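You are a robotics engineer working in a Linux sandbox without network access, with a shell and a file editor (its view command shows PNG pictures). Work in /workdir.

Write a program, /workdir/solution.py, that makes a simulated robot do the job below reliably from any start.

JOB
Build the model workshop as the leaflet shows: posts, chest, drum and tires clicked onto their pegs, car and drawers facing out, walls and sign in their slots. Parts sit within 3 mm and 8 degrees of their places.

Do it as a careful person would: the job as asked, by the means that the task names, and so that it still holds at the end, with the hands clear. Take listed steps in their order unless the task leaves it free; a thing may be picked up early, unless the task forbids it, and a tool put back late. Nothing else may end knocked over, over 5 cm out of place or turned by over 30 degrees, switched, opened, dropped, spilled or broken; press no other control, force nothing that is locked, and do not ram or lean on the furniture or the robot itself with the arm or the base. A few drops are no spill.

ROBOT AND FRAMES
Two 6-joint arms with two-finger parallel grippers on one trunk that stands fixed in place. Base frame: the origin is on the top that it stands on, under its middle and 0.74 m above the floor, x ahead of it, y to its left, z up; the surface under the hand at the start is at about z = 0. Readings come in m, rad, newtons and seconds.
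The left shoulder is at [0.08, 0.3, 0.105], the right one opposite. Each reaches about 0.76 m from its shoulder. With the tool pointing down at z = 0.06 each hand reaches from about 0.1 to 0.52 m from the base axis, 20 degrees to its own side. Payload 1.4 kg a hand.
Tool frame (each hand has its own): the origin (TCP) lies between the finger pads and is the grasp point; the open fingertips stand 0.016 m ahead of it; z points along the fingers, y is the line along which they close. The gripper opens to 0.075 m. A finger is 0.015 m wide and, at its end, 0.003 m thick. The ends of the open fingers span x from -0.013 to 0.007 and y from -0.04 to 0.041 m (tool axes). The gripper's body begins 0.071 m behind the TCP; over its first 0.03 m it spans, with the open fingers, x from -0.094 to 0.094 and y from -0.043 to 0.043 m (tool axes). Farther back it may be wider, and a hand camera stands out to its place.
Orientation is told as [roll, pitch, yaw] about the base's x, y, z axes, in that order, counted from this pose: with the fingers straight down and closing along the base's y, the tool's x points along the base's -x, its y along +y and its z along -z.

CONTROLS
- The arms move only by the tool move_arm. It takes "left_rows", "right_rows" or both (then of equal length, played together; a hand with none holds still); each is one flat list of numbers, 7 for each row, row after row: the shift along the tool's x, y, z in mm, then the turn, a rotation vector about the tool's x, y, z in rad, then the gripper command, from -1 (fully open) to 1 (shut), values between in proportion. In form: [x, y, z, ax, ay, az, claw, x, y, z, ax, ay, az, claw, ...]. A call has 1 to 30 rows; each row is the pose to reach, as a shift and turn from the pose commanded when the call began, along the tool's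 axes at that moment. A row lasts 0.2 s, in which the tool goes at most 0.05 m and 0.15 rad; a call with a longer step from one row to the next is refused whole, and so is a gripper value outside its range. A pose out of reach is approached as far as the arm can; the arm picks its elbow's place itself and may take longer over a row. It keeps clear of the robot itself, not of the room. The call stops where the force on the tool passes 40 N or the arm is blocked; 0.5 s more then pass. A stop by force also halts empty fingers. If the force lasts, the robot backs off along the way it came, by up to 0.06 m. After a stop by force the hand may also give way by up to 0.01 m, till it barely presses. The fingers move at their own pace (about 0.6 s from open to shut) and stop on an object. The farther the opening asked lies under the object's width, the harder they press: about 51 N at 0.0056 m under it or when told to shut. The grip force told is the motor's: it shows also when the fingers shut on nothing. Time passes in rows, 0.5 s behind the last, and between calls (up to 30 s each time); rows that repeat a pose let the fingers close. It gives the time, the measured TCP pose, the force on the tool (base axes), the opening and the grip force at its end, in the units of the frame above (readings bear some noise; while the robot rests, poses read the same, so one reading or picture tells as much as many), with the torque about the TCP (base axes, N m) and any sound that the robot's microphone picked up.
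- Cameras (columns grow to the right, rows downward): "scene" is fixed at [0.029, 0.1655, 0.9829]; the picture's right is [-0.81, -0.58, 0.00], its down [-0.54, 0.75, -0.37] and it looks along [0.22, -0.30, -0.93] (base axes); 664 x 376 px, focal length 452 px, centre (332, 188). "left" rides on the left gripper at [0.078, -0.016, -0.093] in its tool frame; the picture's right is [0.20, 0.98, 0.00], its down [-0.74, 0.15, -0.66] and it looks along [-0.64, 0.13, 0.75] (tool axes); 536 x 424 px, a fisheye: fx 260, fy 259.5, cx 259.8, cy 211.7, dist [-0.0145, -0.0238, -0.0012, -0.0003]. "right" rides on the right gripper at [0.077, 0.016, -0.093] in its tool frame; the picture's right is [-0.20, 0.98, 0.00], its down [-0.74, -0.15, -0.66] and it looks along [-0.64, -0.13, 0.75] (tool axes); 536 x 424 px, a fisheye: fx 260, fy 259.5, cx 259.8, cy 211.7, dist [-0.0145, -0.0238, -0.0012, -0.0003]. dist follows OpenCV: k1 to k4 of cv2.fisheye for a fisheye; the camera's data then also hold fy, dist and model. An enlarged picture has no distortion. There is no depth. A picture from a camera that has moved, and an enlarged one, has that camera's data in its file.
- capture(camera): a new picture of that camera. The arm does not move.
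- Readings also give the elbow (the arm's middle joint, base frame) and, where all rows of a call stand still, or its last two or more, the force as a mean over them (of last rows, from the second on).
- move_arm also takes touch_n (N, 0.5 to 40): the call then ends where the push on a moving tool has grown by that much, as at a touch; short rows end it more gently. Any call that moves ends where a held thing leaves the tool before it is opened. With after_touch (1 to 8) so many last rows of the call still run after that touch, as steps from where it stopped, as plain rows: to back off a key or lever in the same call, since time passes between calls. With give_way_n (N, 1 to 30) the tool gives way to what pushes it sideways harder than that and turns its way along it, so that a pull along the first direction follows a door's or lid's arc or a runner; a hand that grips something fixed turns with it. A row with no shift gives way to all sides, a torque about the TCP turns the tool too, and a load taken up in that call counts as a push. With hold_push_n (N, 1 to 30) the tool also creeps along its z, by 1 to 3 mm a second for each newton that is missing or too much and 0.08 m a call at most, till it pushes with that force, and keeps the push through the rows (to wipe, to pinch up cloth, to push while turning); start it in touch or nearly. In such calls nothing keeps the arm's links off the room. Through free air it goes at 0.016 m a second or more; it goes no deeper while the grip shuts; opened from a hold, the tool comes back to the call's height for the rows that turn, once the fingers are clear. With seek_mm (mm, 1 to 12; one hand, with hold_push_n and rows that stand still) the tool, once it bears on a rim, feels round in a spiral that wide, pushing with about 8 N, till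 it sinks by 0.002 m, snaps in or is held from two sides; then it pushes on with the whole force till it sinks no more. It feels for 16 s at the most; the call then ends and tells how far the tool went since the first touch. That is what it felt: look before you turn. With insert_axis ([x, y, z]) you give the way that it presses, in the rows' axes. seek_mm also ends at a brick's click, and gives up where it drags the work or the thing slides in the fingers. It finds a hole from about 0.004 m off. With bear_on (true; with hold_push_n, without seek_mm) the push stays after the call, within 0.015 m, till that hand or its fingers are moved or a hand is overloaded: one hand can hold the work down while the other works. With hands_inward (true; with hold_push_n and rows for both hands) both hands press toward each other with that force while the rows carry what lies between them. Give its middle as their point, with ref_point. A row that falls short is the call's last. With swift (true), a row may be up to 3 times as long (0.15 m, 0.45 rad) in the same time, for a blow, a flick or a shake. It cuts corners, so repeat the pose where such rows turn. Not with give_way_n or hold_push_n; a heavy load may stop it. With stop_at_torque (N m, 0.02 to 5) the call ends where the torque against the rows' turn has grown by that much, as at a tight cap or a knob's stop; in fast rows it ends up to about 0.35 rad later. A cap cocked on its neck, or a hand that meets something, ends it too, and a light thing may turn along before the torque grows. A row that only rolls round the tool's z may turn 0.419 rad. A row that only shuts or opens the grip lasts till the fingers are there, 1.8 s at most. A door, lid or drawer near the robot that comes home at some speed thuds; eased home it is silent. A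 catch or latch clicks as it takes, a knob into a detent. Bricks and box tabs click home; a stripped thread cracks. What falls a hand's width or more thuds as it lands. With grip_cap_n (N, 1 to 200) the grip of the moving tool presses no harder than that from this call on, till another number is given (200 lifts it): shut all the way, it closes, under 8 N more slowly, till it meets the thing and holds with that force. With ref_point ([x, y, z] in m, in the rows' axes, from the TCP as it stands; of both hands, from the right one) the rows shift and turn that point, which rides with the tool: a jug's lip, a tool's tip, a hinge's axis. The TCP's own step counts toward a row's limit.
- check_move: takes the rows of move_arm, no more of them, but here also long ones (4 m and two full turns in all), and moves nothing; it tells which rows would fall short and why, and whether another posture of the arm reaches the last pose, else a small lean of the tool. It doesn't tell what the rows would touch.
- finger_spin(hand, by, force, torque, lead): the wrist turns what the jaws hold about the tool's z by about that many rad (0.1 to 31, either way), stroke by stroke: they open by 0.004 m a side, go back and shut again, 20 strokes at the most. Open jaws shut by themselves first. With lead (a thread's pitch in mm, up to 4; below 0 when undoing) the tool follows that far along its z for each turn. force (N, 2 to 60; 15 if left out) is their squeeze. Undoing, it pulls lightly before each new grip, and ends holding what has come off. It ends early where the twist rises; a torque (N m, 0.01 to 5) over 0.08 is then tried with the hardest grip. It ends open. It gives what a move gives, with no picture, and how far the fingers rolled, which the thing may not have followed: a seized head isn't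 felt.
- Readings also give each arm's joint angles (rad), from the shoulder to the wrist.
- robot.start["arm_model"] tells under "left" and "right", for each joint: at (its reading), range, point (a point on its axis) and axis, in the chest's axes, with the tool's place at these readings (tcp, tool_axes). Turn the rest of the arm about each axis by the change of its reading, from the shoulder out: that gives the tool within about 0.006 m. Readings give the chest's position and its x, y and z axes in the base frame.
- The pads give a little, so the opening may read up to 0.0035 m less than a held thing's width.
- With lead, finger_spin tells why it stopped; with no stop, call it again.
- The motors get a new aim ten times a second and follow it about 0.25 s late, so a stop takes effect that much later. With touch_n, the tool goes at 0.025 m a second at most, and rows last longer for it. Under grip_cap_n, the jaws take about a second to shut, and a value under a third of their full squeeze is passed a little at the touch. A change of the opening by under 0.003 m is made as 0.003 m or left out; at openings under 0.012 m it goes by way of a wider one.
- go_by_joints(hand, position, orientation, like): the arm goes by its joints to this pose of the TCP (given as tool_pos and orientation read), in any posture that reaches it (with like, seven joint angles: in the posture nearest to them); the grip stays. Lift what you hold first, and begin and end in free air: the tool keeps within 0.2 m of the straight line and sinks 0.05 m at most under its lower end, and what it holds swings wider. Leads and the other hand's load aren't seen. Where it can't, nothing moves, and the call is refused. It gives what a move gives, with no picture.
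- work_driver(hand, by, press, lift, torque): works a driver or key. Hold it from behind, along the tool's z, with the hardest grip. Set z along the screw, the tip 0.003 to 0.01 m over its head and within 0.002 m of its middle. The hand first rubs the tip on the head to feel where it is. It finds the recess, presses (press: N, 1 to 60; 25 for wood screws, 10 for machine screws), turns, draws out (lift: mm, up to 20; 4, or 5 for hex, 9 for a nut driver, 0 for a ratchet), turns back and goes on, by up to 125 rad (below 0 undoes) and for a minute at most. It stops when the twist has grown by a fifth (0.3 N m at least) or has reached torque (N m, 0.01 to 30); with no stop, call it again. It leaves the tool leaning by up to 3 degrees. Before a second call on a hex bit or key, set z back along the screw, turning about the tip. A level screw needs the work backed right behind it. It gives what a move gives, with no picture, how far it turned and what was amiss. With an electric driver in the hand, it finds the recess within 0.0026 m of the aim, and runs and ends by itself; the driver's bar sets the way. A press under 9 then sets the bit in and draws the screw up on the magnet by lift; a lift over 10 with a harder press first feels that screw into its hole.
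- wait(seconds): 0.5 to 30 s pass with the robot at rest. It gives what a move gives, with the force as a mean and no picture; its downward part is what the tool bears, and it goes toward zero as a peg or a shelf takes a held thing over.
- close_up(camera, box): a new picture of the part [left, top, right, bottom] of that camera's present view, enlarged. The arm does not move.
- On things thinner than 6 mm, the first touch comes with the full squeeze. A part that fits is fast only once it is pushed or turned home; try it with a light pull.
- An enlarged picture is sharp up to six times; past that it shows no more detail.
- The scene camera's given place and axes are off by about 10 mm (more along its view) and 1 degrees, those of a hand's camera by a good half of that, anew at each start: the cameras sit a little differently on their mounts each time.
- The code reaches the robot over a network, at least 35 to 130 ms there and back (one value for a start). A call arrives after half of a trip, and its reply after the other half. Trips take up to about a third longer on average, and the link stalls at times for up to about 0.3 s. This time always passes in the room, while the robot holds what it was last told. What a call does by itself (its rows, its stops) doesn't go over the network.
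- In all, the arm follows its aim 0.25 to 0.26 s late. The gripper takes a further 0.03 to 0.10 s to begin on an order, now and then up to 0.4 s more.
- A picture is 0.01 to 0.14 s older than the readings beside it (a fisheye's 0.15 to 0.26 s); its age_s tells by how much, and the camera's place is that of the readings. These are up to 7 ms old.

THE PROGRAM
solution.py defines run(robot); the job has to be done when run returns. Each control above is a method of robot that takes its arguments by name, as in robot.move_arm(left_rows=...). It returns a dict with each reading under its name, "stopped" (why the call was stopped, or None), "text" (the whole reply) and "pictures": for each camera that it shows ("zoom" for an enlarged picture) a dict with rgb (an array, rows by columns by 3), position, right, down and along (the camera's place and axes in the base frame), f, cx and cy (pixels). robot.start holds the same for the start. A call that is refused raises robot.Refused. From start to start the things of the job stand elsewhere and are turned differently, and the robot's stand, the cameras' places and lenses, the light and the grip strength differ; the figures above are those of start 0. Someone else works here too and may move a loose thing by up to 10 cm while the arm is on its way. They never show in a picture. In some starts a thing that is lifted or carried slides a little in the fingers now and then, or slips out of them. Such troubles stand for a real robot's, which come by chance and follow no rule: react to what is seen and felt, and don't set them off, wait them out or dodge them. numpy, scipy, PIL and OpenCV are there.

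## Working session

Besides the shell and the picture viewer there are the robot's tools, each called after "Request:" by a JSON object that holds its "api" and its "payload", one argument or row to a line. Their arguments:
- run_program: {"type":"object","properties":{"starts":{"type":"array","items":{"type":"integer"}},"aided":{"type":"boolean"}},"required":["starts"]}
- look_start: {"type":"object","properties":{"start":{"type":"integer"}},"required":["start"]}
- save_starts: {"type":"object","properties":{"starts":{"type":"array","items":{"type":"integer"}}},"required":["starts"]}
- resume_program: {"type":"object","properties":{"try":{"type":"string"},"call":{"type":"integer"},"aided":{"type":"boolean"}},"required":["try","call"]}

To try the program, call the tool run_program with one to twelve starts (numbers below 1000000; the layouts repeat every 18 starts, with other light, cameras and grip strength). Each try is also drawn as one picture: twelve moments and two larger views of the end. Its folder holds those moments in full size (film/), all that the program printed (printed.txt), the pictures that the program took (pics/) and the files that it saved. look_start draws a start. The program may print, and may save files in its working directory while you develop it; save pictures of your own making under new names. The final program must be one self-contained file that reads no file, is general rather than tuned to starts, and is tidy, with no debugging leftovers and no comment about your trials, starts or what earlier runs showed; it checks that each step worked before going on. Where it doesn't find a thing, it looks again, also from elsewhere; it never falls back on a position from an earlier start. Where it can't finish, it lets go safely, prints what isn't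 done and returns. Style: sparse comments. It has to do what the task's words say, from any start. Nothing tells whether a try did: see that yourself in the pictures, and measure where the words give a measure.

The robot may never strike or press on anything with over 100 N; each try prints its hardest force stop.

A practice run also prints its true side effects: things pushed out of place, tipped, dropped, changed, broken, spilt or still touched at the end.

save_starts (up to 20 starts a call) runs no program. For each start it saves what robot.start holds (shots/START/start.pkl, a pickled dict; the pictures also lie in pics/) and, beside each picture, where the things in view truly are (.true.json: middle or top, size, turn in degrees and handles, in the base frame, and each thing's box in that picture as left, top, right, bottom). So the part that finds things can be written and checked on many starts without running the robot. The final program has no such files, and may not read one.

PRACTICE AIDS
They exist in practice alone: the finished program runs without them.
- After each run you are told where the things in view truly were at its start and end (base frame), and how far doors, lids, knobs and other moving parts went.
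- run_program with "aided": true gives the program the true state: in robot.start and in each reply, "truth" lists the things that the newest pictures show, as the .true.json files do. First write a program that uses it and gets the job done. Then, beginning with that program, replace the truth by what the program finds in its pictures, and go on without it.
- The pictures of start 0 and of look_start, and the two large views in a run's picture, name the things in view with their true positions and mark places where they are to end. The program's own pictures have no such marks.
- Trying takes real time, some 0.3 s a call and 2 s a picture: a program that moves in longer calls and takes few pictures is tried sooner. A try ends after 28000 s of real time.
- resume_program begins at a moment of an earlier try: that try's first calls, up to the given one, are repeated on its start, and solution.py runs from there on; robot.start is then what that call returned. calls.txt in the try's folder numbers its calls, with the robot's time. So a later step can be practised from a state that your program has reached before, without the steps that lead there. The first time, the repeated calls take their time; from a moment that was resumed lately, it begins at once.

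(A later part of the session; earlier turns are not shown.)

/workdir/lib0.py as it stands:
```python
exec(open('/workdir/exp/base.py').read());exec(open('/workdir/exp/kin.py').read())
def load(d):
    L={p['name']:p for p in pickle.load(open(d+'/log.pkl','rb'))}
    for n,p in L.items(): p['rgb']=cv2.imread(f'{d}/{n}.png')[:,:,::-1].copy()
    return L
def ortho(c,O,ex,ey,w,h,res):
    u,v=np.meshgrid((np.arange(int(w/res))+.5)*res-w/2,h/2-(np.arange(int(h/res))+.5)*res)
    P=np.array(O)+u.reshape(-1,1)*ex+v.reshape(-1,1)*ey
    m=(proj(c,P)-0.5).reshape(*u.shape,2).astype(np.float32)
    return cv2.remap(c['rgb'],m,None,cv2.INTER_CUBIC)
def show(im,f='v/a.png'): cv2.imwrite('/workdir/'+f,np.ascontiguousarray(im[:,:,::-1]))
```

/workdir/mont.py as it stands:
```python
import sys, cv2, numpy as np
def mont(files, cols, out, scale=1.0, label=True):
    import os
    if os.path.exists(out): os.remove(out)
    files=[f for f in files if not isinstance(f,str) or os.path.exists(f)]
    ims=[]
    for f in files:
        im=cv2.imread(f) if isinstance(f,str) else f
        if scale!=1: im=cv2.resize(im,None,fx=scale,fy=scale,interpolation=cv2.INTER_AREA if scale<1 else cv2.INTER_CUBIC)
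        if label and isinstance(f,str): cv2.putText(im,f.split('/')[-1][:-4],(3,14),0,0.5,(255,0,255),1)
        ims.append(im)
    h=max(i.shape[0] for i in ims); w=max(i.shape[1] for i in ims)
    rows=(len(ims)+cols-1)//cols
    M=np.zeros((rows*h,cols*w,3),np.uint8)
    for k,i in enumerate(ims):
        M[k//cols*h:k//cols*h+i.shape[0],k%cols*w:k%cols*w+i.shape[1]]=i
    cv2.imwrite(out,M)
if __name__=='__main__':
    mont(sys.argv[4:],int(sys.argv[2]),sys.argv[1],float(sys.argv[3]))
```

```bash
cd /workdir && cat exp/base.py exp/kin.py exp/view.py exp/e5.py; cat t3.py
```

```text
import numpy as np, cv2, pickle, time
from scipy.spatial.transform import Rotation as Rot
np.set_printoptions(precision=4,suppress=True,linewidth=160)
R0=np.diag([-1.,1,-1])
def rpy(r,p,y): return Rot.from_euler('xyz',[r,p,y]).as_matrix()@R0
def T(R,p):
    M=np.eye(4);M[:3,:3]=R;M[:3,3]=p;return M
class Rig:
    def __init__(s,robot):
        s.r=robot;s.last=robot.start;s.log=[];s.n=0
        s.cmd={h:s.meas(h) for h in('left','right')}
        s.claw={'left':-1,'right':-1}
    def meas(s,h): return T(rpy(*s.last[h+'_orientation']),s.last[h+'_tool_pos'])
    def call(s,**k):
        r=s.r.move_arm(**k);s.last=r
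        if r['stopped']: print('STOP',r['stopped'])
        return r
    def go(s,h,M,claw=None,step=0.03,astep=0.12,hold=1,**k):
        if claw is not None: s.claw[h]=claw
        while True:
            D=np.linalg.inv(s.cmd[h])@M
            rv=Rot.from_matrix(D[:3,:3]).as_rotvec();t=D[:3,3]
            n=max(1,int(np.ceil(max(np.linalg.norm(t)/step,np.linalg.norm(rv)/astep))))
            m=min(n,30-hold)
            rows=[]
            for i in list(range(1,m+1))+[m]*hold: rows+=[*map(float,t*1000*i/n),*map(float,rv*i/n),s.claw[h]]
            r=s.call(**{h+'_rows':rows},**k)
            s.cmd[h]=s.cmd[h]@T(Rot.from_rotvec(rv*m/n).as_matrix(),t*m/n)
            if m==n or r['stopped']: return r
    def err(s,h,M):
        m=s.meas(h);return np.r_[(m[:3,3]-M[:3,3])*1000,np.degrees(Rot.from_matrix(m[:3,:3]@M[:3,:3].T).as_rotvec())]
    def keep(s,name,p,r):
        p=dict(p);p['name']=name
        p['state']={k:v for k,v in s.last.items() if k not in('pictures','text','truth','arm_model','scene','left','right')}
        p['truth']=r.get('truth')
        cv2.imwrite(name+'.png',p.pop('rgb')[:,:,::-1]);s.log.append(p)
        pickle.dump(s.log,open('log.pkl','wb'))
        return p
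    def shot(s,cam,name):
        r=s.r.capture(camera=cam);return s.keep(name,r['pictures'][cam],r)
    def zoom(s,cam,box,name):
        r=s.r.close_up(camera=cam,box=[int(round(b)) for b in box]);return s.keep(name,r['pictures']['zoom'],r)
    def zoom_at(s,cam,ref,P,half,name):
        u=proj(ref,np.array([P]))[0]
        H,W=(376,664) if cam=='scene' else (424,536)
        u=np.clip(u,[half,half],[W-half,H-half])
        return s.zoom(cam,[u[0]-half,u[1]-half,u[0]+half,u[1]+half],name)
def proj(c,P):
    d=(np.asarray(P)-c['position'])@np.array([c['right'],c['down'],c['along']]).T
    if c.get('model')=='fisheye':
        r=np.hypot(d[:,0],d[:,1]);th=np.arctan2(r,d[:,2]);k=c['dist']
        td=th*(1+k[0]*th**2+k[1]*th**4+k[2]*th**6+k[3]*th**8)
        return np.c_[c['f']*td*d[:,0]/r+c['cx'],c['fy']*td*d[:,1]/r+c['cy']]
    return np.c_[c['f']*d[:,0]/d[:,2]+c['cx'],c['f']*d[:,1]/d[:,2]+c['cy']]
OFF=np.array([0.044,0,0.1663]);MIR=np.diag([1.,-1,1,1])
QLO=np.array([-2.583,-1.536,0.035,-1.536,0.035,-2.059]);QHI=np.array([3.019,2.059,3.054,1.536,3.107,2.059])
def rx(a):c,s=np.cos(a),np.sin(a);return np.array([[1,0,0],[0,c,-s],[0,s,c]])
def ry(a):c,s=np.cos(a),np.sin(a);return np.array([[c,0,s],[0,1,0],[-s,0,c]])
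def rz(a):c,s=np.cos(a),np.sin(a);return np.array([[c,-s,0],[s,c,0],[0,0,1]])
def fk(h,q):
    a=np.array([q[1],q[1]+q[2]-0.2401,q[1]+q[2]+q[3]]);L=np.array([0.264,0.2522,0.074])
    R=rz(q[0])@ry(a[2]-np.pi)@rx(np.pi/2-q[4])@rz(-q[5])@R0
    W=np.array([0.06,-0.3,0.105])+rz(q[0])@[0.02+L@np.sin(a),0,L@np.cos(a)]
    M=T(R,W+R@OFF)
    return MIR@M@MIR if h=='left' else M
def ik(h,M):
    if h=='left': M=MIR@M@MIR
    R=M[:3,:3];W=M[:3,3]-R@OFF-[0.06,-0.3,0.105]
    q1=np.arctan2(W[1],W[0]);N=rz(-q1)@R@R0
    b=np.arcsin(np.clip(N[1,2],-1,1));ph=np.arctan2(N[0,2],N[2,2]);q6=np.arctan2(-N[1,0],N[1,1])
    r=np.hypot(W[0],W[1])-0.02+0.074*np.sin(ph);z=W[2]+0.074*np.cos(ph)
    c=(r*r+z*z-0.264**2-0.2522**2)/(2*0.264*0.2522)
    if abs(c)>1: return None
    e=np.arccos(c);q2=np.arctan2(r,z)-np.arctan2(0.2522*np.sin(e),0.264+0.2522*np.cos(e))
    q=np.array([q1,q2,e+0.2401,ph+np.pi-q2-e-0.2401,b+np.pi/2,q6])
    return q if (q>=QLO).all() and (q<=QHI).all() else None
def qof(r,h): return np.delete(np.array(r[h+'_joint angles']),2)
def home(g,h,M):
    e=Rot.from_matrix(M[:3,:3]@R0).as_euler('xyz')
    g.last=g.r.go_by_joints(hand=h,position=list(map(float,M[:3,3])),orientation=list(map(float,e)));g.cmd[h]=M
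def gj(g,h,M,hold=1,**k):
    q0=ik(h,g.cmd[h]);q1=ik(h,M)
    assert q1 is not None,('unreach',M)
    n=max(1,int(np.ceil(max(np.abs(q1-q0).max()/0.09,np.linalg.norm(M[:3,3]-g.cmd[h][:3,3])/0.03))))
    while True:
        Ms=[fk(h,q0+(q1-q0)*i/n) for i in range(n+1)]
        Ds=[np.linalg.inv(a)@b for a,b in zip(Ms,Ms[1:])]
        if max(max(np.linalg.norm(D[:3,3])/0.04,Rot.from_matrix(D[:3,:3]).magnitude()/0.135) for D in Ds)<1: break
        n+=1
    Ms=Ms[1:]+[M]*hold
    while Ms:
        rows=[];I=np.linalg.inv(g.cmd[h])
        for X in Ms[:16]:
            D=I@X;rows+=[*map(float,D[:3,3]*1000),*map(float,Rot.from_matrix(D[:3,:3]).as_rotvec()),g.claw[h]]
        r=g.call(**{h+'_rows':rows},**k);g.cmd[h]=Ms[:16][-1];Ms=Ms[16:]
    return r
def look(cam_h,pos,tgt,roll):
    pass
CAMP={'right':np.array([0.0775,0.0162,-0.094]),'left':np.array([0.0785,-0.0173,-0.0949])}
GP=np.array([[x,y,z] for x in(-0.094,0.01) for y in(-0.06,0.06) for z in(-0.07,-0.1)]+[[0,y,0.016] for y in(-.04,.04)]+[[0.094,0,-0.08],[0.094,0,-0.11]])
def aim(h,tgt,d,R,ang=0.45):
    v=np.array([-np.sin(ang),(-0.1 if h=='right' else 0.1),np.cos(ang)]);v/=np.linalg.norm(v)
    return T(R,np.array(tgt)-R@(CAMP[h]+d*v))
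def safe(h,M,zmin=0.05,xmax=0.48,ymax=0.13):
    q=ik(h,M)
    if q is None or (q<QLO+0.03).any() or (q>QHI-0.03).any() or q[2]<0.4: return False
    P=GP@M[:3,:3].T+M[:3,3]
    return P[:,2].min()>zmin and (P[:,0]-0.5*P[:,2]).max()<xmax and (P[:,2][P[:,1]>ymax]>0.125).all() and np.hypot(P[:,0],P[:,1]).min()>0.1
def views(h,tgt,n,rng,d=(0.15,0.22),**k):
    out=[]
    for _ in range(20000):
        M=aim(h,tgt,rng.uniform(*d),rz(rng.uniform(-3,3))@ry(rng.uniform(-.6,.5))@rx(rng.uniform(-.5,.5))@R0)
        if safe(h,M,**k): out.append(M)
        if len(out)>=n*12: break
    sel=[out[0]]
    while len(sel)<n:
        sel.append(max(out,key=lambda M:min(np.abs(ik(h,M)-ik(h,S)).sum() for S in sel)))
    return sorted(sel,key=lambda M:ik(h,M)[5])
def gv(g,h,M):
    q0=ik(h,g.cmd[h]);q1=ik(h,M)
    low=min((GP@fk(h,q0+(q1-q0)*t)[:3,:3].T+fk(h,q0+(q1-q0)*t)[:3,3])[:,2].min() for t in np.linspace(0,1,12))
    if low<0.045 or h=='left':
        q=(q0+q1)/2;q[1]-=0.25;q[2]-=0.1;q[3]=min(q[3],1.5);gj(g,h,fk(h,q),hold=0)
    return gj(g,h,M,hold=2)
def facing(h,cam,axis,P,rng):
    best=None
    v=(cam-P)/np.linalg.norm(cam-P)
    for _ in range(6000):
        a=np.array(axis,float);R=Rot.from_rotvec(v*rng.uniform(-3.2,3.2)).as_matrix()@Rot.align_vectors([v+rng.normal(size=3)*0.05],[a])[0].as_matrix()
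        M=T(R,P+rng.normal(size=3)*[0.03,0.03,0.02])
        if safe(h,M,zmin=0.07,xmax=0.42):
            q=ik(h,M);c=np.abs(q-[0.4,0.2,1.8,0.3,1.57,0]).sum()
            if best is None or c<best[0]: best=(c,M)
def run(robot):
    g=Rig(robot);t0=time.time();rng=np.random.default_rng(0)
    TR=robot.start['truth'];h='right'
    home(g,'right',T(rpy(0,0,0),[0.38,-0.3,0.14]));home(g,'left',T(rpy(0,0,0),[0.39,0.3,0.15]))
    c=g.shot('scene','s0');S=np.array(TR[0]['centre'])
    for i,M in enumerate(views(h,S,8,rng,d=(0.16,0.26))):
        gv(g,h,M);g.zoom(h,[100,0,420,320],f'cal{i}')
    gv(g,h,T(rpy(0,0,0),[S[0]-0.03,S[1]-0.02,0.06]))
    for k,cl in enumerate((-1,-0.3,0.4,1)):
        g.claw[h]=cl;gj(g,h,g.cmd[h],hold=5);g.zoom(h,[150,100,390,340],f'fing{k}');g.shot(h,f'fingf{k}')
    gj(g,h,T(rpy(0,0,0),[0.3,-0.15,0.14]))
    for k,(ax,cl) in enumerate((([0,1,0],1),([0,-1,0],1),([1,0,0],-1),([-1,0,0],-1))):
        M=facing(h,c['position'],ax,np.array([0.33,-0.1,0.2]),rng)
        if M is None: print('none',k);continue
        g.claw[h]=cl;gv(g,h,M);g.zoom_at('scene',c,M[:3,3]+M[:3,:3]@[-0.01,0,-0.06],52,f'side{k}')
    g.claw[h]=0.5
    gv(g,h,T(rpy(0,0,0),[0.25,-0.15,0.13]))
    P=np.array([0.18,-0.1,0.0])
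    for t in (0,30,42,50,58,-30,-45,-55,-62):
        for yw in np.arange(-3.1,3.2,0.2):
            R=rz(yw)@ry(np.radians(t))@R0;Ms=[T(R,P+[0,0,z]) for z in(0.075,0.0)]
            Q=[ik(h,M) for M in Ms]
            B=P+R@[-0.04,0,-0.15]
            if all(q is not None and (q>QLO+0.1).all() and (q<QHI-0.1).all() for q in Q) and B[0]<0.2 and np.hypot(*B[:2])>0.15: break
        else: print('no',t);continue
        up=T(R,P+[0,0,0.075]);gv(g,h,up);gj(g,h,T(R,P+[0,0,0.05]))
        rows=[]
        for i in range(1,26): rows+=[*map(float,R.T@[0,0,-2.*i]),0,0,0,0.5]
        r=g.call(right_rows=rows,touch_n=8);print(t,round(yw,1),r['right_tool_pos'],r['right_contact_force'],r['right_torque'],r['clock'])
        g.zoom_at('scene',c,P+[0,0,0.03],60,f'touch{t}')
        if t==0:
            print(r['text'][:300])
            for k in range(6):
                r=g.call(right_rows=[0,0,1.5,0,0,0,0.5]*2);print('  push',r['right_tool_pos'],r['right_contact_force'])
            r=robot.wait(seconds=3);print('  wait',r['right_tool_pos'],r['right_contact_force'])
        g.last=r;g.cmd[h]=g.meas(h);g.go(h,up);home(g,h,up)
    gv(g,h,T(rpy(0,0,0),[0.33,-0.3,0.15]))
    print(time.time()-t0)
from dev import *
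out=pickle.load(open('cal1.pkl','rb'))
ns={};exec(open('lib0.py').read(),ns)
fk,ik,rx,ry,rz=[ns[k] for k in('fk','ik','rx','ry','rz')]
exec(open('t2.py').read().split('def grav')[0].split("ns['ik']")[1])
def torque(q):
    # gravity torques of rough link masses, N m
    def U(q):
        a=np.array([q[1],q[1]+q[2]-0.2401,q[1]+q[2]+q[3]]);z=np.cumsum(np.array([0.264,0.2522,0.074])*np.cos(a))
        M=fk('right',q)
        return 9.81*(1.3*z[0]/2+1.0*(z[0]+z[1])/2+0.45*z[1]+0.4*z[2]+0.75*apply(M,[-0.04,0,-0.09])[2])
    return -np.array([(U(q+1e-4*e)-U(q))/1e-4 for e in np.eye(6)])
sets=[]
for run in ('007_start13','007_start0','007_start10'):
    for h in HANDS:
        D=[d for (r,n),d in out.items() if r==run and d['h']==h]
        Q=np.array([ik(h,d['cam']@inv(mount(h))) for d in D])
        dirn=np.sign(np.diff(Q,axis=0,prepend=[[0,0.3,1.4,1.4,1.57,0]]))
        k=[i for i,d in enumerate(D) if d['share']>0.7]
        sets.append((h,[D[i] for i in k],Q[k],np.array([torque(q) for q in Q[k]]),dirn[k]))
def run(use):
    def res(x,pri=True):
        R=[];P=[];G=x[:18].reshape(3,6)*np.array(use)
        for k,(h,D,Q,Tq,dirn) in enumerate(sets):
            y=x[18+18*k:36+18*k];P.append(y*np.r_[[100]*6,200,200,200,200,200,50,[5]*6])
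            for d,q,t,s in zip(D,Q,Tq,dirn):
                S=fk(h,q+y[12:]+G[0]*t+G[1]*np.tanh(t/0.05)+G[2]*s)@nudge(mount(h),y[:6])@inv(d['cam'])@d['Tz']
                R.append(delta(nudge(d['T0'],y[6:12]),S)*np.r_[[1000]*3,[300]*3])
        return np.r_[np.ravel(R),np.ravel(P),x[:18]*5] if pri else np.array(R)
    x=np.zeros(18+18*6)
    for it in range(2):
        r=res(x);J=np.array([(res(x+1e-5*e)-r)/1e-5 for e in np.eye(len(x))]).T;x-=np.linalg.lstsq(J,r,rcond=None)[0]
    R=res(x,False);print('rms mm',R[:,:3].std(0).round(2),'deg',(R[:,3:].std(0)/300/DEG).round(2));print((x[:18].reshape(3,6)/DEG).round(3))
    return x
o=[1]*6;z=[0]*6
run([o,z,z]);run([o,o,z]);x=run([o,o,o])
for k in range(6): y=x[18+18*k:36+18*k];print(dd(y[:6]),dd(y[6:12]),(y[12:]/DEG).round(2))
print(sets[0][3].round(2)[:5])
```

```bash
cd /workdir && ls runs/003_start0 runs/004_start0 runs/005_start8 runs/006_start13 runs/008_start9 runs/009_start13 | head -220 | tr '\n' ' '; cat shots/0/pics/*scene*.true.json | head -c 5000
```

```text
runs/003_start0: calls.txt film film.png pics printed.txt solution.py z0.png z1.png z2.png z3.png z4.png z5.png z6.png zr.png  runs/004_start0: calls.txt film film.png g0.png g0z.png g1z.png g2z.png l0.png l0_0.png l0_1.png l0_2.png l0_3.png l0_4.png l0_5.png l1.png l1_0.png l1_1.png l1_2.png l1_3.png l1_4.png l1_5.png log.pkl pics printed.txt solution.py  runs/005_start8: calls.txt film film.png log.pkl pics printed.txt s0.png s1.png s2.png solution.py sz0.png sz1.png sz2.png track.pkl  runs/006_start13: calls.txt film film.png log.pkl pics printed.txt right00.png right00z.png right01.png right01z.png right02.png right02z.png right03.png right03z.png right04.png right04z.png right05.png right05z.png right06.png right06z.png right07.png right07z.png right08.png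 right08z.png right09.png right09z.png s0.png slab_0.png slab_1.png slab_2.png slab_3.png slab_all.png solution.py  runs/008_start9: calls.txt chest9_0.png chest9_0z.png chest9_1.png chest9_1z.png chest9_2.png chest9_2z.png chest9_3.png chest9_3z.png chest9_4.png chest9_4z.png coupe6_0.png coupe6_0z.png coupe6_1.png coupe6_1z.png coupe6_2.png coupe6_2z.png coupe6_3.png coupe6_3z.png coupe6_4.png coupe6_4z.png deck5_0.png deck5_0z.png deck5_1.png deck5_1z.png deck5_2.png deck5_2z.png deck5_3.png deck5_3z.png deck5_4.png deck5_4z.png drum10_0.png drum10_0z.png drum10_1.png drum10_1z.png drum10_2.png drum10_2z.png drum10_3.png drum10_3z.png drum10_4.png drum10_4z.png film film.png log.pkl pics post8_0.png post8_0z.png post8_1.png post8_1z.png post8_2.png post8_2z.png post8_3.png post8_3z.png post8_4.png post8_4z.png printed.txt rack.png s0.png solution.py  runs/009_start13: cal0.png cal1.png cal2.png cal3.png cal4.png cal5.png cal6.png cal7.png calls.txt film film.png fing0.png fing1.png fing2.png fing3.png fingf0.png fingf1.png fingf2.png fingf3.png log.pkl pics printed.txt s0.png side0.png side1.png side2.png side3.png solution.py touch-30.png touch-45.png touch-55.png touch-62.png touch0.png {"time_s": 0.0, "things": [{"name": "workshop floor slab", "centre": [0.355, -0.037, 0.013], "size": [0.24, 0.16, 0.023], "yaw": -95.0, "tilt": 0, "foot_top_z": [0.002, 0.025], "box": [205, 145, 329, 266]}, {"name": "long brick wall", "centre": [0.4, 0.268, 0.051], "size": [0.225, 0.005, 0.09], "yaw": -6.0, "tilt": 0, "foot_top_z": [0.007, 0.096], "box": [127, 278, 196, 339]}, {"name": "notched brick wall", "centre": [0.396, 0.223, 0.051], "size": [0.136, 0.005, 0.09], "yaw": -6.0, "tilt": 0, "foot_top_z": [0.007, 0.096], "box": [139, 254, 198, 307]}, {"name": "notched brick wall", "centre":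 [0.391, 0.178, 0.051], "size": [0.136, 0.005, 0.09], "yaw": -6.0, "tilt": 0, "foot_top_z": [0.007, 0.096], "box": [157, 237, 214, 291]}, {"name": "workshop sign", "centre": [0.387, 0.133, 0.021], "size": [0.244, 0.012, 0.028], "yaw": -6.0, "tilt": 0, "foot_top_z": [0.007, 0.035], "box": [166, 214, 249, 294]}, {"name": "lift deck", "centre": [0.322, -0.242, 0.009], "size": [0.102, 0.116, 0.015], "yaw": -111.0, "tilt": 0, "foot_top_z": [0.002, 0.017], "box": [311, 122, 355, 170]}, {"name": "show coupe", "centre": [0.199, -0.368, 0.015], "size": [0.105, 0.04, 0.029], "yaw": -98.0, "tilt": 1, "foot_top_z": [0.0, 0.031], "box": [384, 117, 416, 153]}, {"name": "lift post", "centre": [0.178, -0.081, 0.007], "size": [0.018, 0.018, 0.044], "yaw": 13.0, "tilt": 98, "foot_top_z": [-0.005, 0.019], "box": [334, 227, 354, 239]}, {"name": "lift post", "centre": [0.368, -0.361, 0.009], "size": [0.018, 0.018, 0.044], "yaw": 112.0, "tilt": 98, "foot_top_z": [-0.003, 0.021], "box": [343, 92, 352, 110]}, {"name": "tool chest", "centre": [0.474, -0.095, 0.01], "size": [0.034, 0.016, 0.028], "yaw": 129.0, "tilt": 90, "foot_top_z": [0.002, 0.018], "box": [238, 149, 251, 165]}, {"name": "oil drum", "centre": [0.46, -0.255, 0.01], "size": [0.016, 0.016, 0.023], "yaw": 149.0, "tilt": 90, "foot_top_z": [0.002, 0.018], "box": [286, 107, 296, 118]}, {"name": "tire stack", "centre": [0.443, -0.371, 0.013], "size": [0.019, 0.019, 0.022], "yaw": 31.0, "tilt": 0, "foot_top_z": [0.002, 0.024], "box": [320, 78, 328, 89]}, {"name": "dashboard", "centre": [0.421, 0.374, 0.017], "size": [0.02, 0.046, 0.031], "yaw": -96.0, "tilt": 0, "foot_top_z": [0.002, 0.033]}, {"name": "windshield", "centre": [0.326, 0.378, 0.015], "size": [0.01, 0.052, 0.027], "yaw": -96.0, "tilt": 0, "foot_top_z": [0.002, 0.029], "box":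 [140, 360, 151, 372]}, {"name": "push bar", "centre": [0.507, 0.38, 0.01], "size": [0.01, 0.026, 0.016], "yaw": -96.0, "tilt": 0, "foot_top_z": [0.002, 0.018]}, {"name": "pickup bed", "centre": [0.429, 0.458, 0.014], "size": [0.062, 0.054, 0.025], "yaw": -96.0, "tilt": 0, "foot_top_z": [0.002, 0.027], "box": [57, 351, 94, 376]}]}
```

View /workdir/start0/pics/000_scene.png

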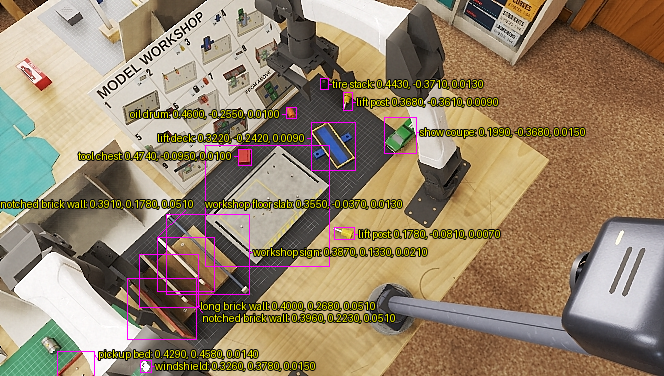

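```bash
cd /workdir && python3 mont.py v/a.png 3 1.0 runs/004_start0/l1_{0,1,2,3,4,5}.png && python3 mont.py v/b.png 4 0.75 runs/009_start13/fing{0,1,2,3}.png runs/009_start13/fingf{0,1,2,3}.png
```

```text
(no output)
```

View /workdir/v/a.png

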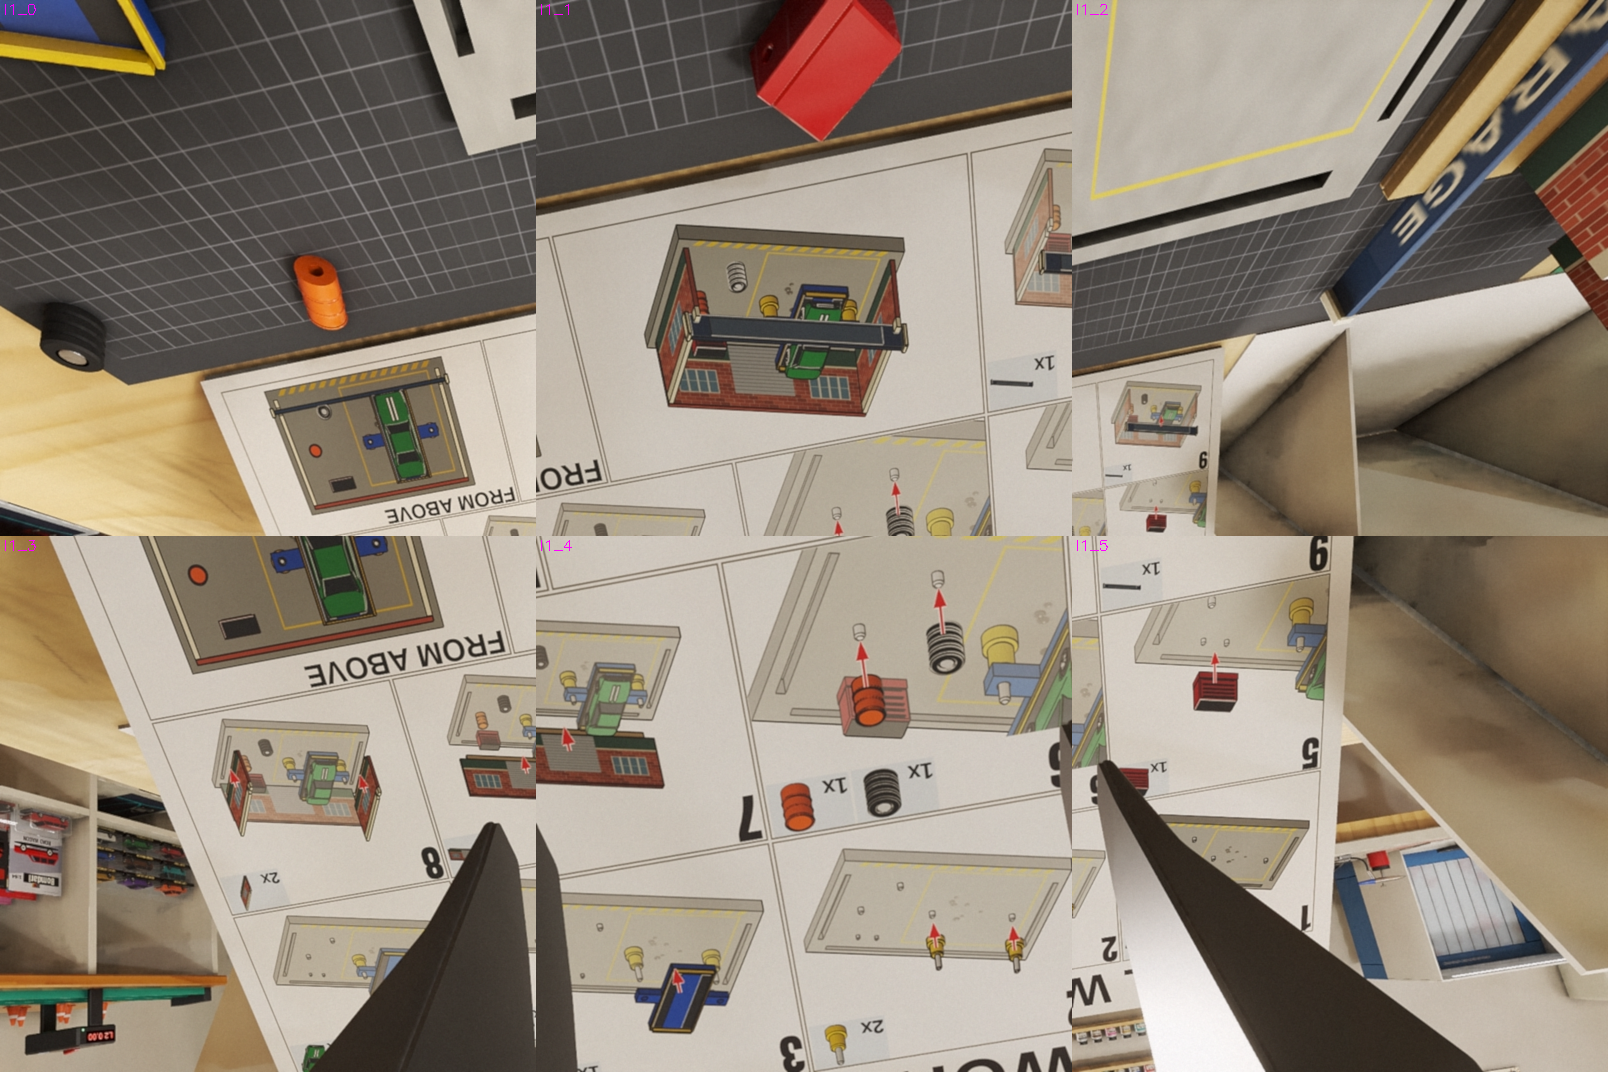

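View /workdir/v/b.png

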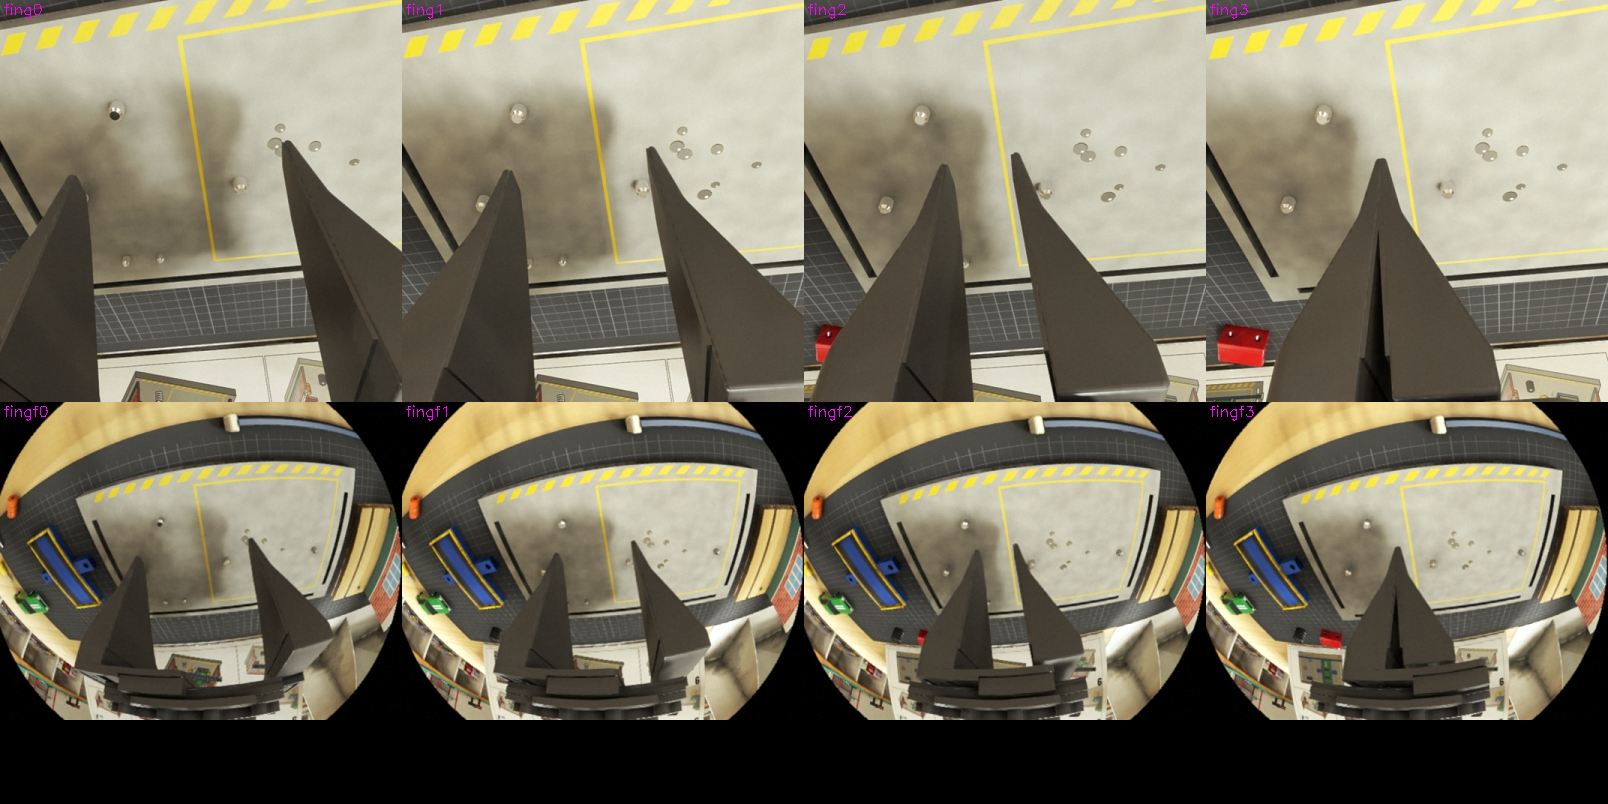

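```bash
cd /workdir && python3 mont.py v/a.png 5 0.6 runs/008_start9/post8_{0,1,2,3,4}z.png runs/008_start9/chest9_{0,1,2,3,4}z.png runs/008_start9/drum10_{0,1,2,3,4}z.png && python3 mont.py v/b.png 5 0.6 runs/008_start9/deck5_{0,1,2,3,4}z.png runs/008_start9/coupe6_{0,1,2,3,4}z.png runs/008_start12/chest*z.png; ls runs/008_start12 runs/008_start4 | tr '\n' ' '
```

```text
runs/008_start12: calls.txt chest9_0.png chest9_0z.png chest9_1.png chest9_1z.png chest9_2.png chest9_2z.png chest9_3.png chest9_3z.png chest9_4.png chest9_4z.png coupe6_0.png coupe6_0z.png coupe6_1.png coupe6_1z.png coupe6_2.png coupe6_2z.png coupe6_3.png coupe6_3z.png coupe6_4.png coupe6_4z.png deck5_0.png deck5_0z.png deck5_1.png deck5_1z.png deck5_2.png deck5_2z.png deck5_3.png deck5_3z.png deck5_4.png deck5_4z.png drum10_0.png drum10_0z.png drum10_1.png drum10_1z.png drum10_2.png drum10_2z.png drum10_3.png drum10_3z.png drum10_4.png drum10_4z.png film film.png log.pkl pics post7_0.png post7_0z.png post7_1.png post7_1z.png post7_2.png post7_2z.png post7_3.png post7_3z.png post7_4.png post7_4z.png post8_0.png post8_0z.png post8_1.png post8_1z.png post8_2.png post8_2z.png post8_3.png post8_3z.png post8_4.png post8_4z.png printed.txt rack.png s0.png solution.py  runs/008_start4: calls.txt chest9_0.png chest9_0z.png chest9_1.png chest9_1z.png chest9_2.png chest9_2z.png chest9_3.png chest9_3z.png chest9_4.png chest9_4z.png coupe6_0.png coupe6_0z.png coupe6_1.png coupe6_1z.png coupe6_2.png coupe6_2z.png coupe6_3.png coupe6_3z.png coupe6_4.png coupe6_4z.png deck5_0.png deck5_0z.png deck5_1.png deck5_1z.png deck5_2.png deck5_2z.png deck5_3.png deck5_3z.png deck5_4.png deck5_4z.png film film.png log.pkl pics post7_0.png post7_0z.png post7_1.png post7_1z.png post7_2.png post7_2z.png post7_3.png post7_3z.png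 post7_4.png post7_4z.png post8_0.png post8_0z.png post8_1.png post8_1z.png post8_2.png post8_2z.png post8_3.png post8_3z.png post8_4.png post8_4z.png printed.txt rack.png s0.png solution.py 
```

View /workdir/v/a.png

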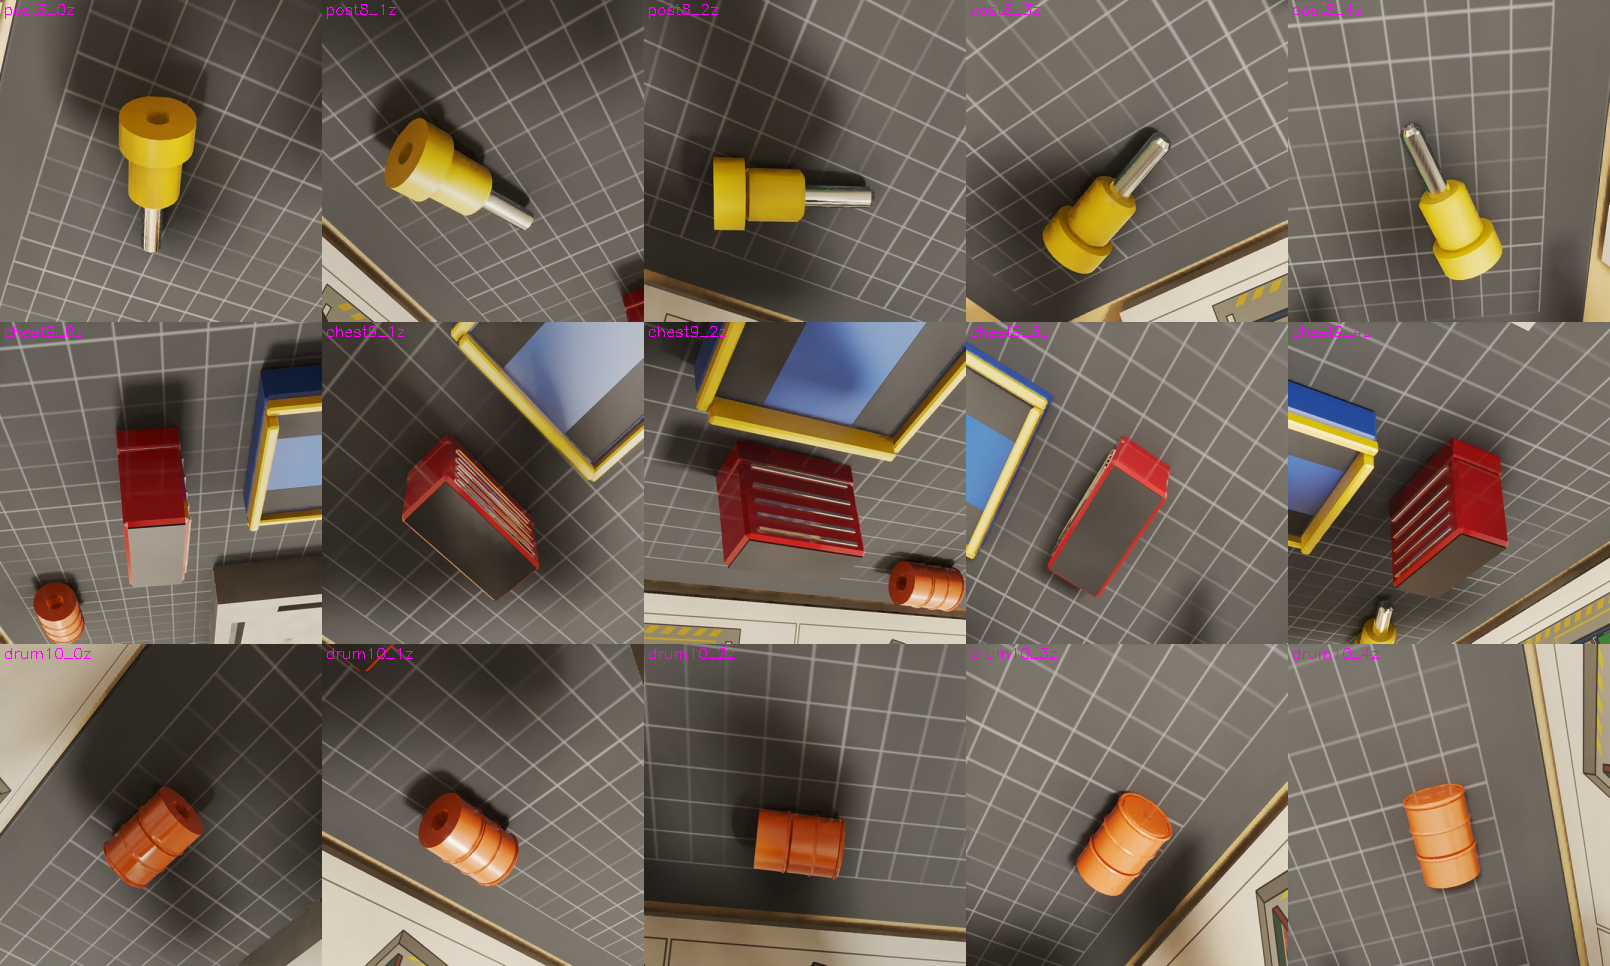

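View /workdir/v/b.png

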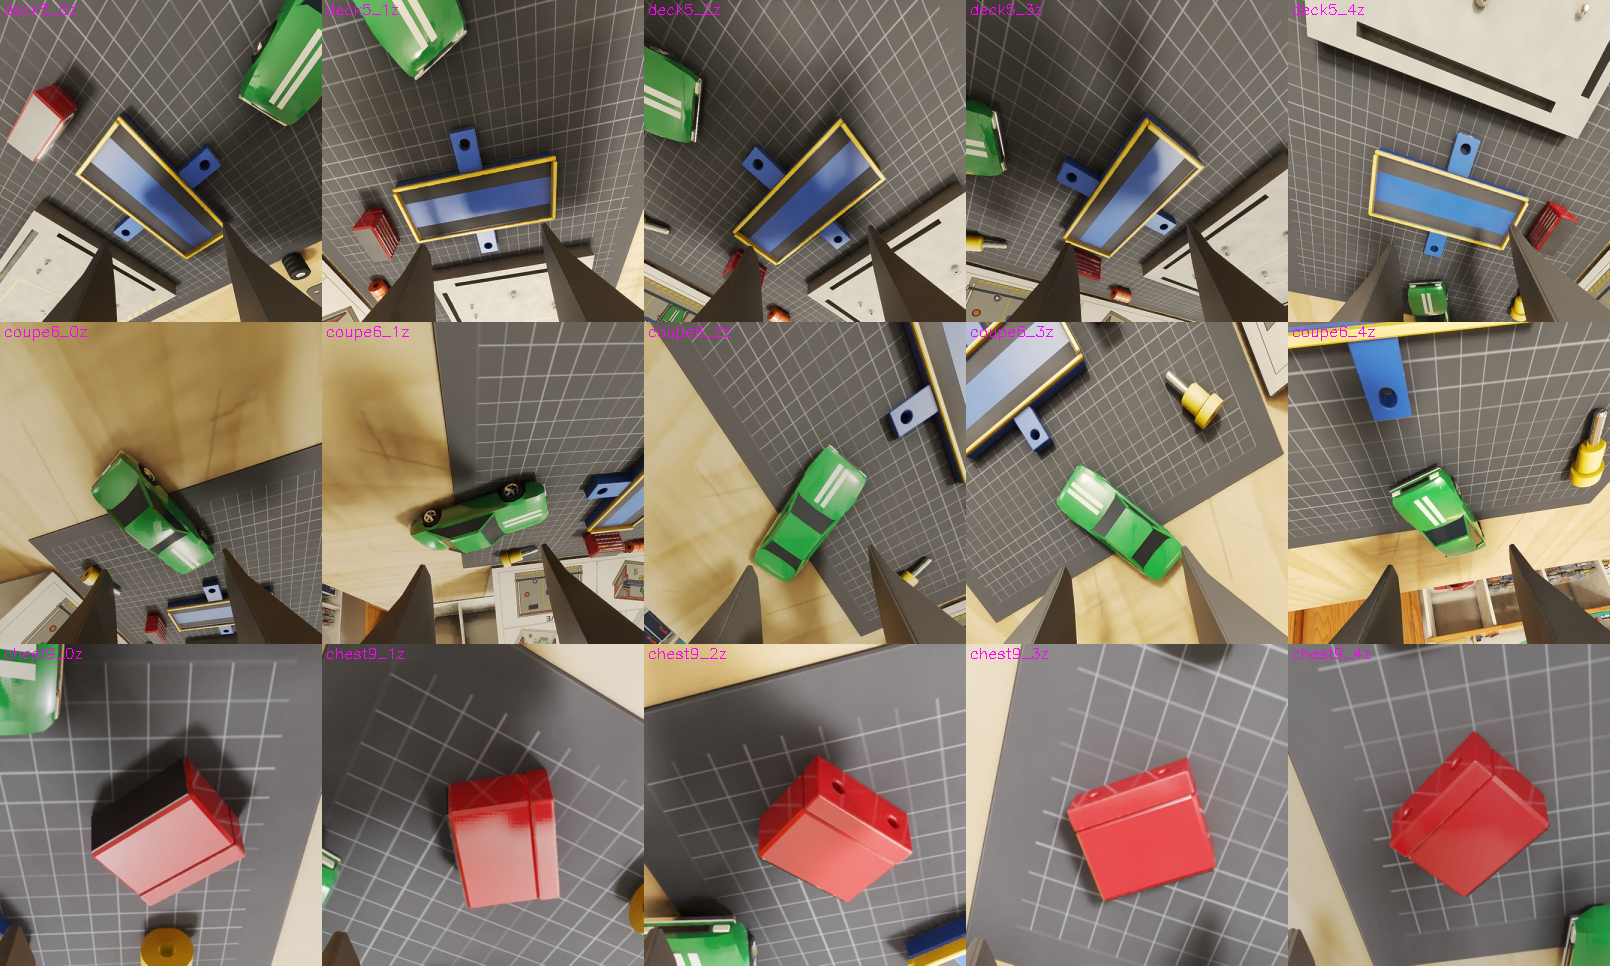

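```bash
cd /workdir && python3 mont.py v/a.png 2 1.25 runs/009_start13/side{0,1,2,3}.png; python3 mont.py v/b.png 3 0.8 runs/009_start13/touch*.png; cat runs/009_start13/printed.txt | tail -30 | cut -c1-200
```

```text
0 -1.1 [0.1786, -0.1001, 0.0187] [1.5, 0.3, 2.2] [-0.06, -0.05, 0.01] 95.3
clock: 95.3
left_tool_pos: [0.3905, 0.2985, 0.1483]
left_orientation: [-0.005, 0.002, 0.007]
left_contact_force: [0.8, 0.0, 0.8]
left_torque: [-0.02, -0.01, -0.02]
left_width: 0.0751
left_gripper_force: 0.2
left_joint angles: [0.002, 0.414, 0.0, 1.23, 1.499, 1.566, 0.009]
left_elbow: [0.1859, 0.3, 0
  push [0.1786, -0.1001, 0.0184] [1.8, -0.1, 7.4]
  push [0.1789, -0.1004, 0.0178] [-0.2, -2.9, 14.4]
  push [0.1787, -0.1005, 0.0177] [0.0, -3.6, 16.8]
  push [0.1784, -0.1005, 0.0167] [0.4, -4.6, 21.3]
  push [0.1782, -0.1006, 0.0163] [1.6, -3.5, 21.4]
  push [0.1779, -0.101, 0.0152] [2.4, -5.8, 22.7]
  wait [0.1779, -0.101, 0.0152] [0.6, -6.2, 22.9]
no 30
no 42
no 50
no 58
STOP stopped in row 16 (right hand): the force on the tool changed by as much as was asked; the commanded pose now lies on the row's line, as far along as the tool got
-30 -0.5 [0.1785, -0.1002, 0.0223] [-1.5, 0.8, 5.6] [0.0, -0.02, 0.03] 114.7
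STOP stopped in row 14 (right hand): the force on the tool changed by as much as was asked; the commanded pose now lies on the row's line, as far along as the tool got
-45 0.3 [0.1794, -0.0992, 0.0273] [-0.9, -1.1, 3.3] [0.0, 0.1, 0.03] 124.7
STOP stopped in row 13 (right hand): the force on the tool changed by as much as was asked; the commanded pose now lies on the row's line, as far along as the tool got
-55 0.3 [0.1812, -0.1009, 0.0276] [-1.1, 0.2, 0.8] [-0.03, 0.01, 0.01] 134.6
STOP stopped in row 4 (right hand): the force on the tool changed by as much as was asked; the commanded pose now lies on the row's line, as far along as the tool got
-62 0.3 [0.1793, -0.1002, 0.0446] [-0.4, 1.9, 0.1] [-0.03, 0.01, 0.05] 142.3
124.45799040794373
```

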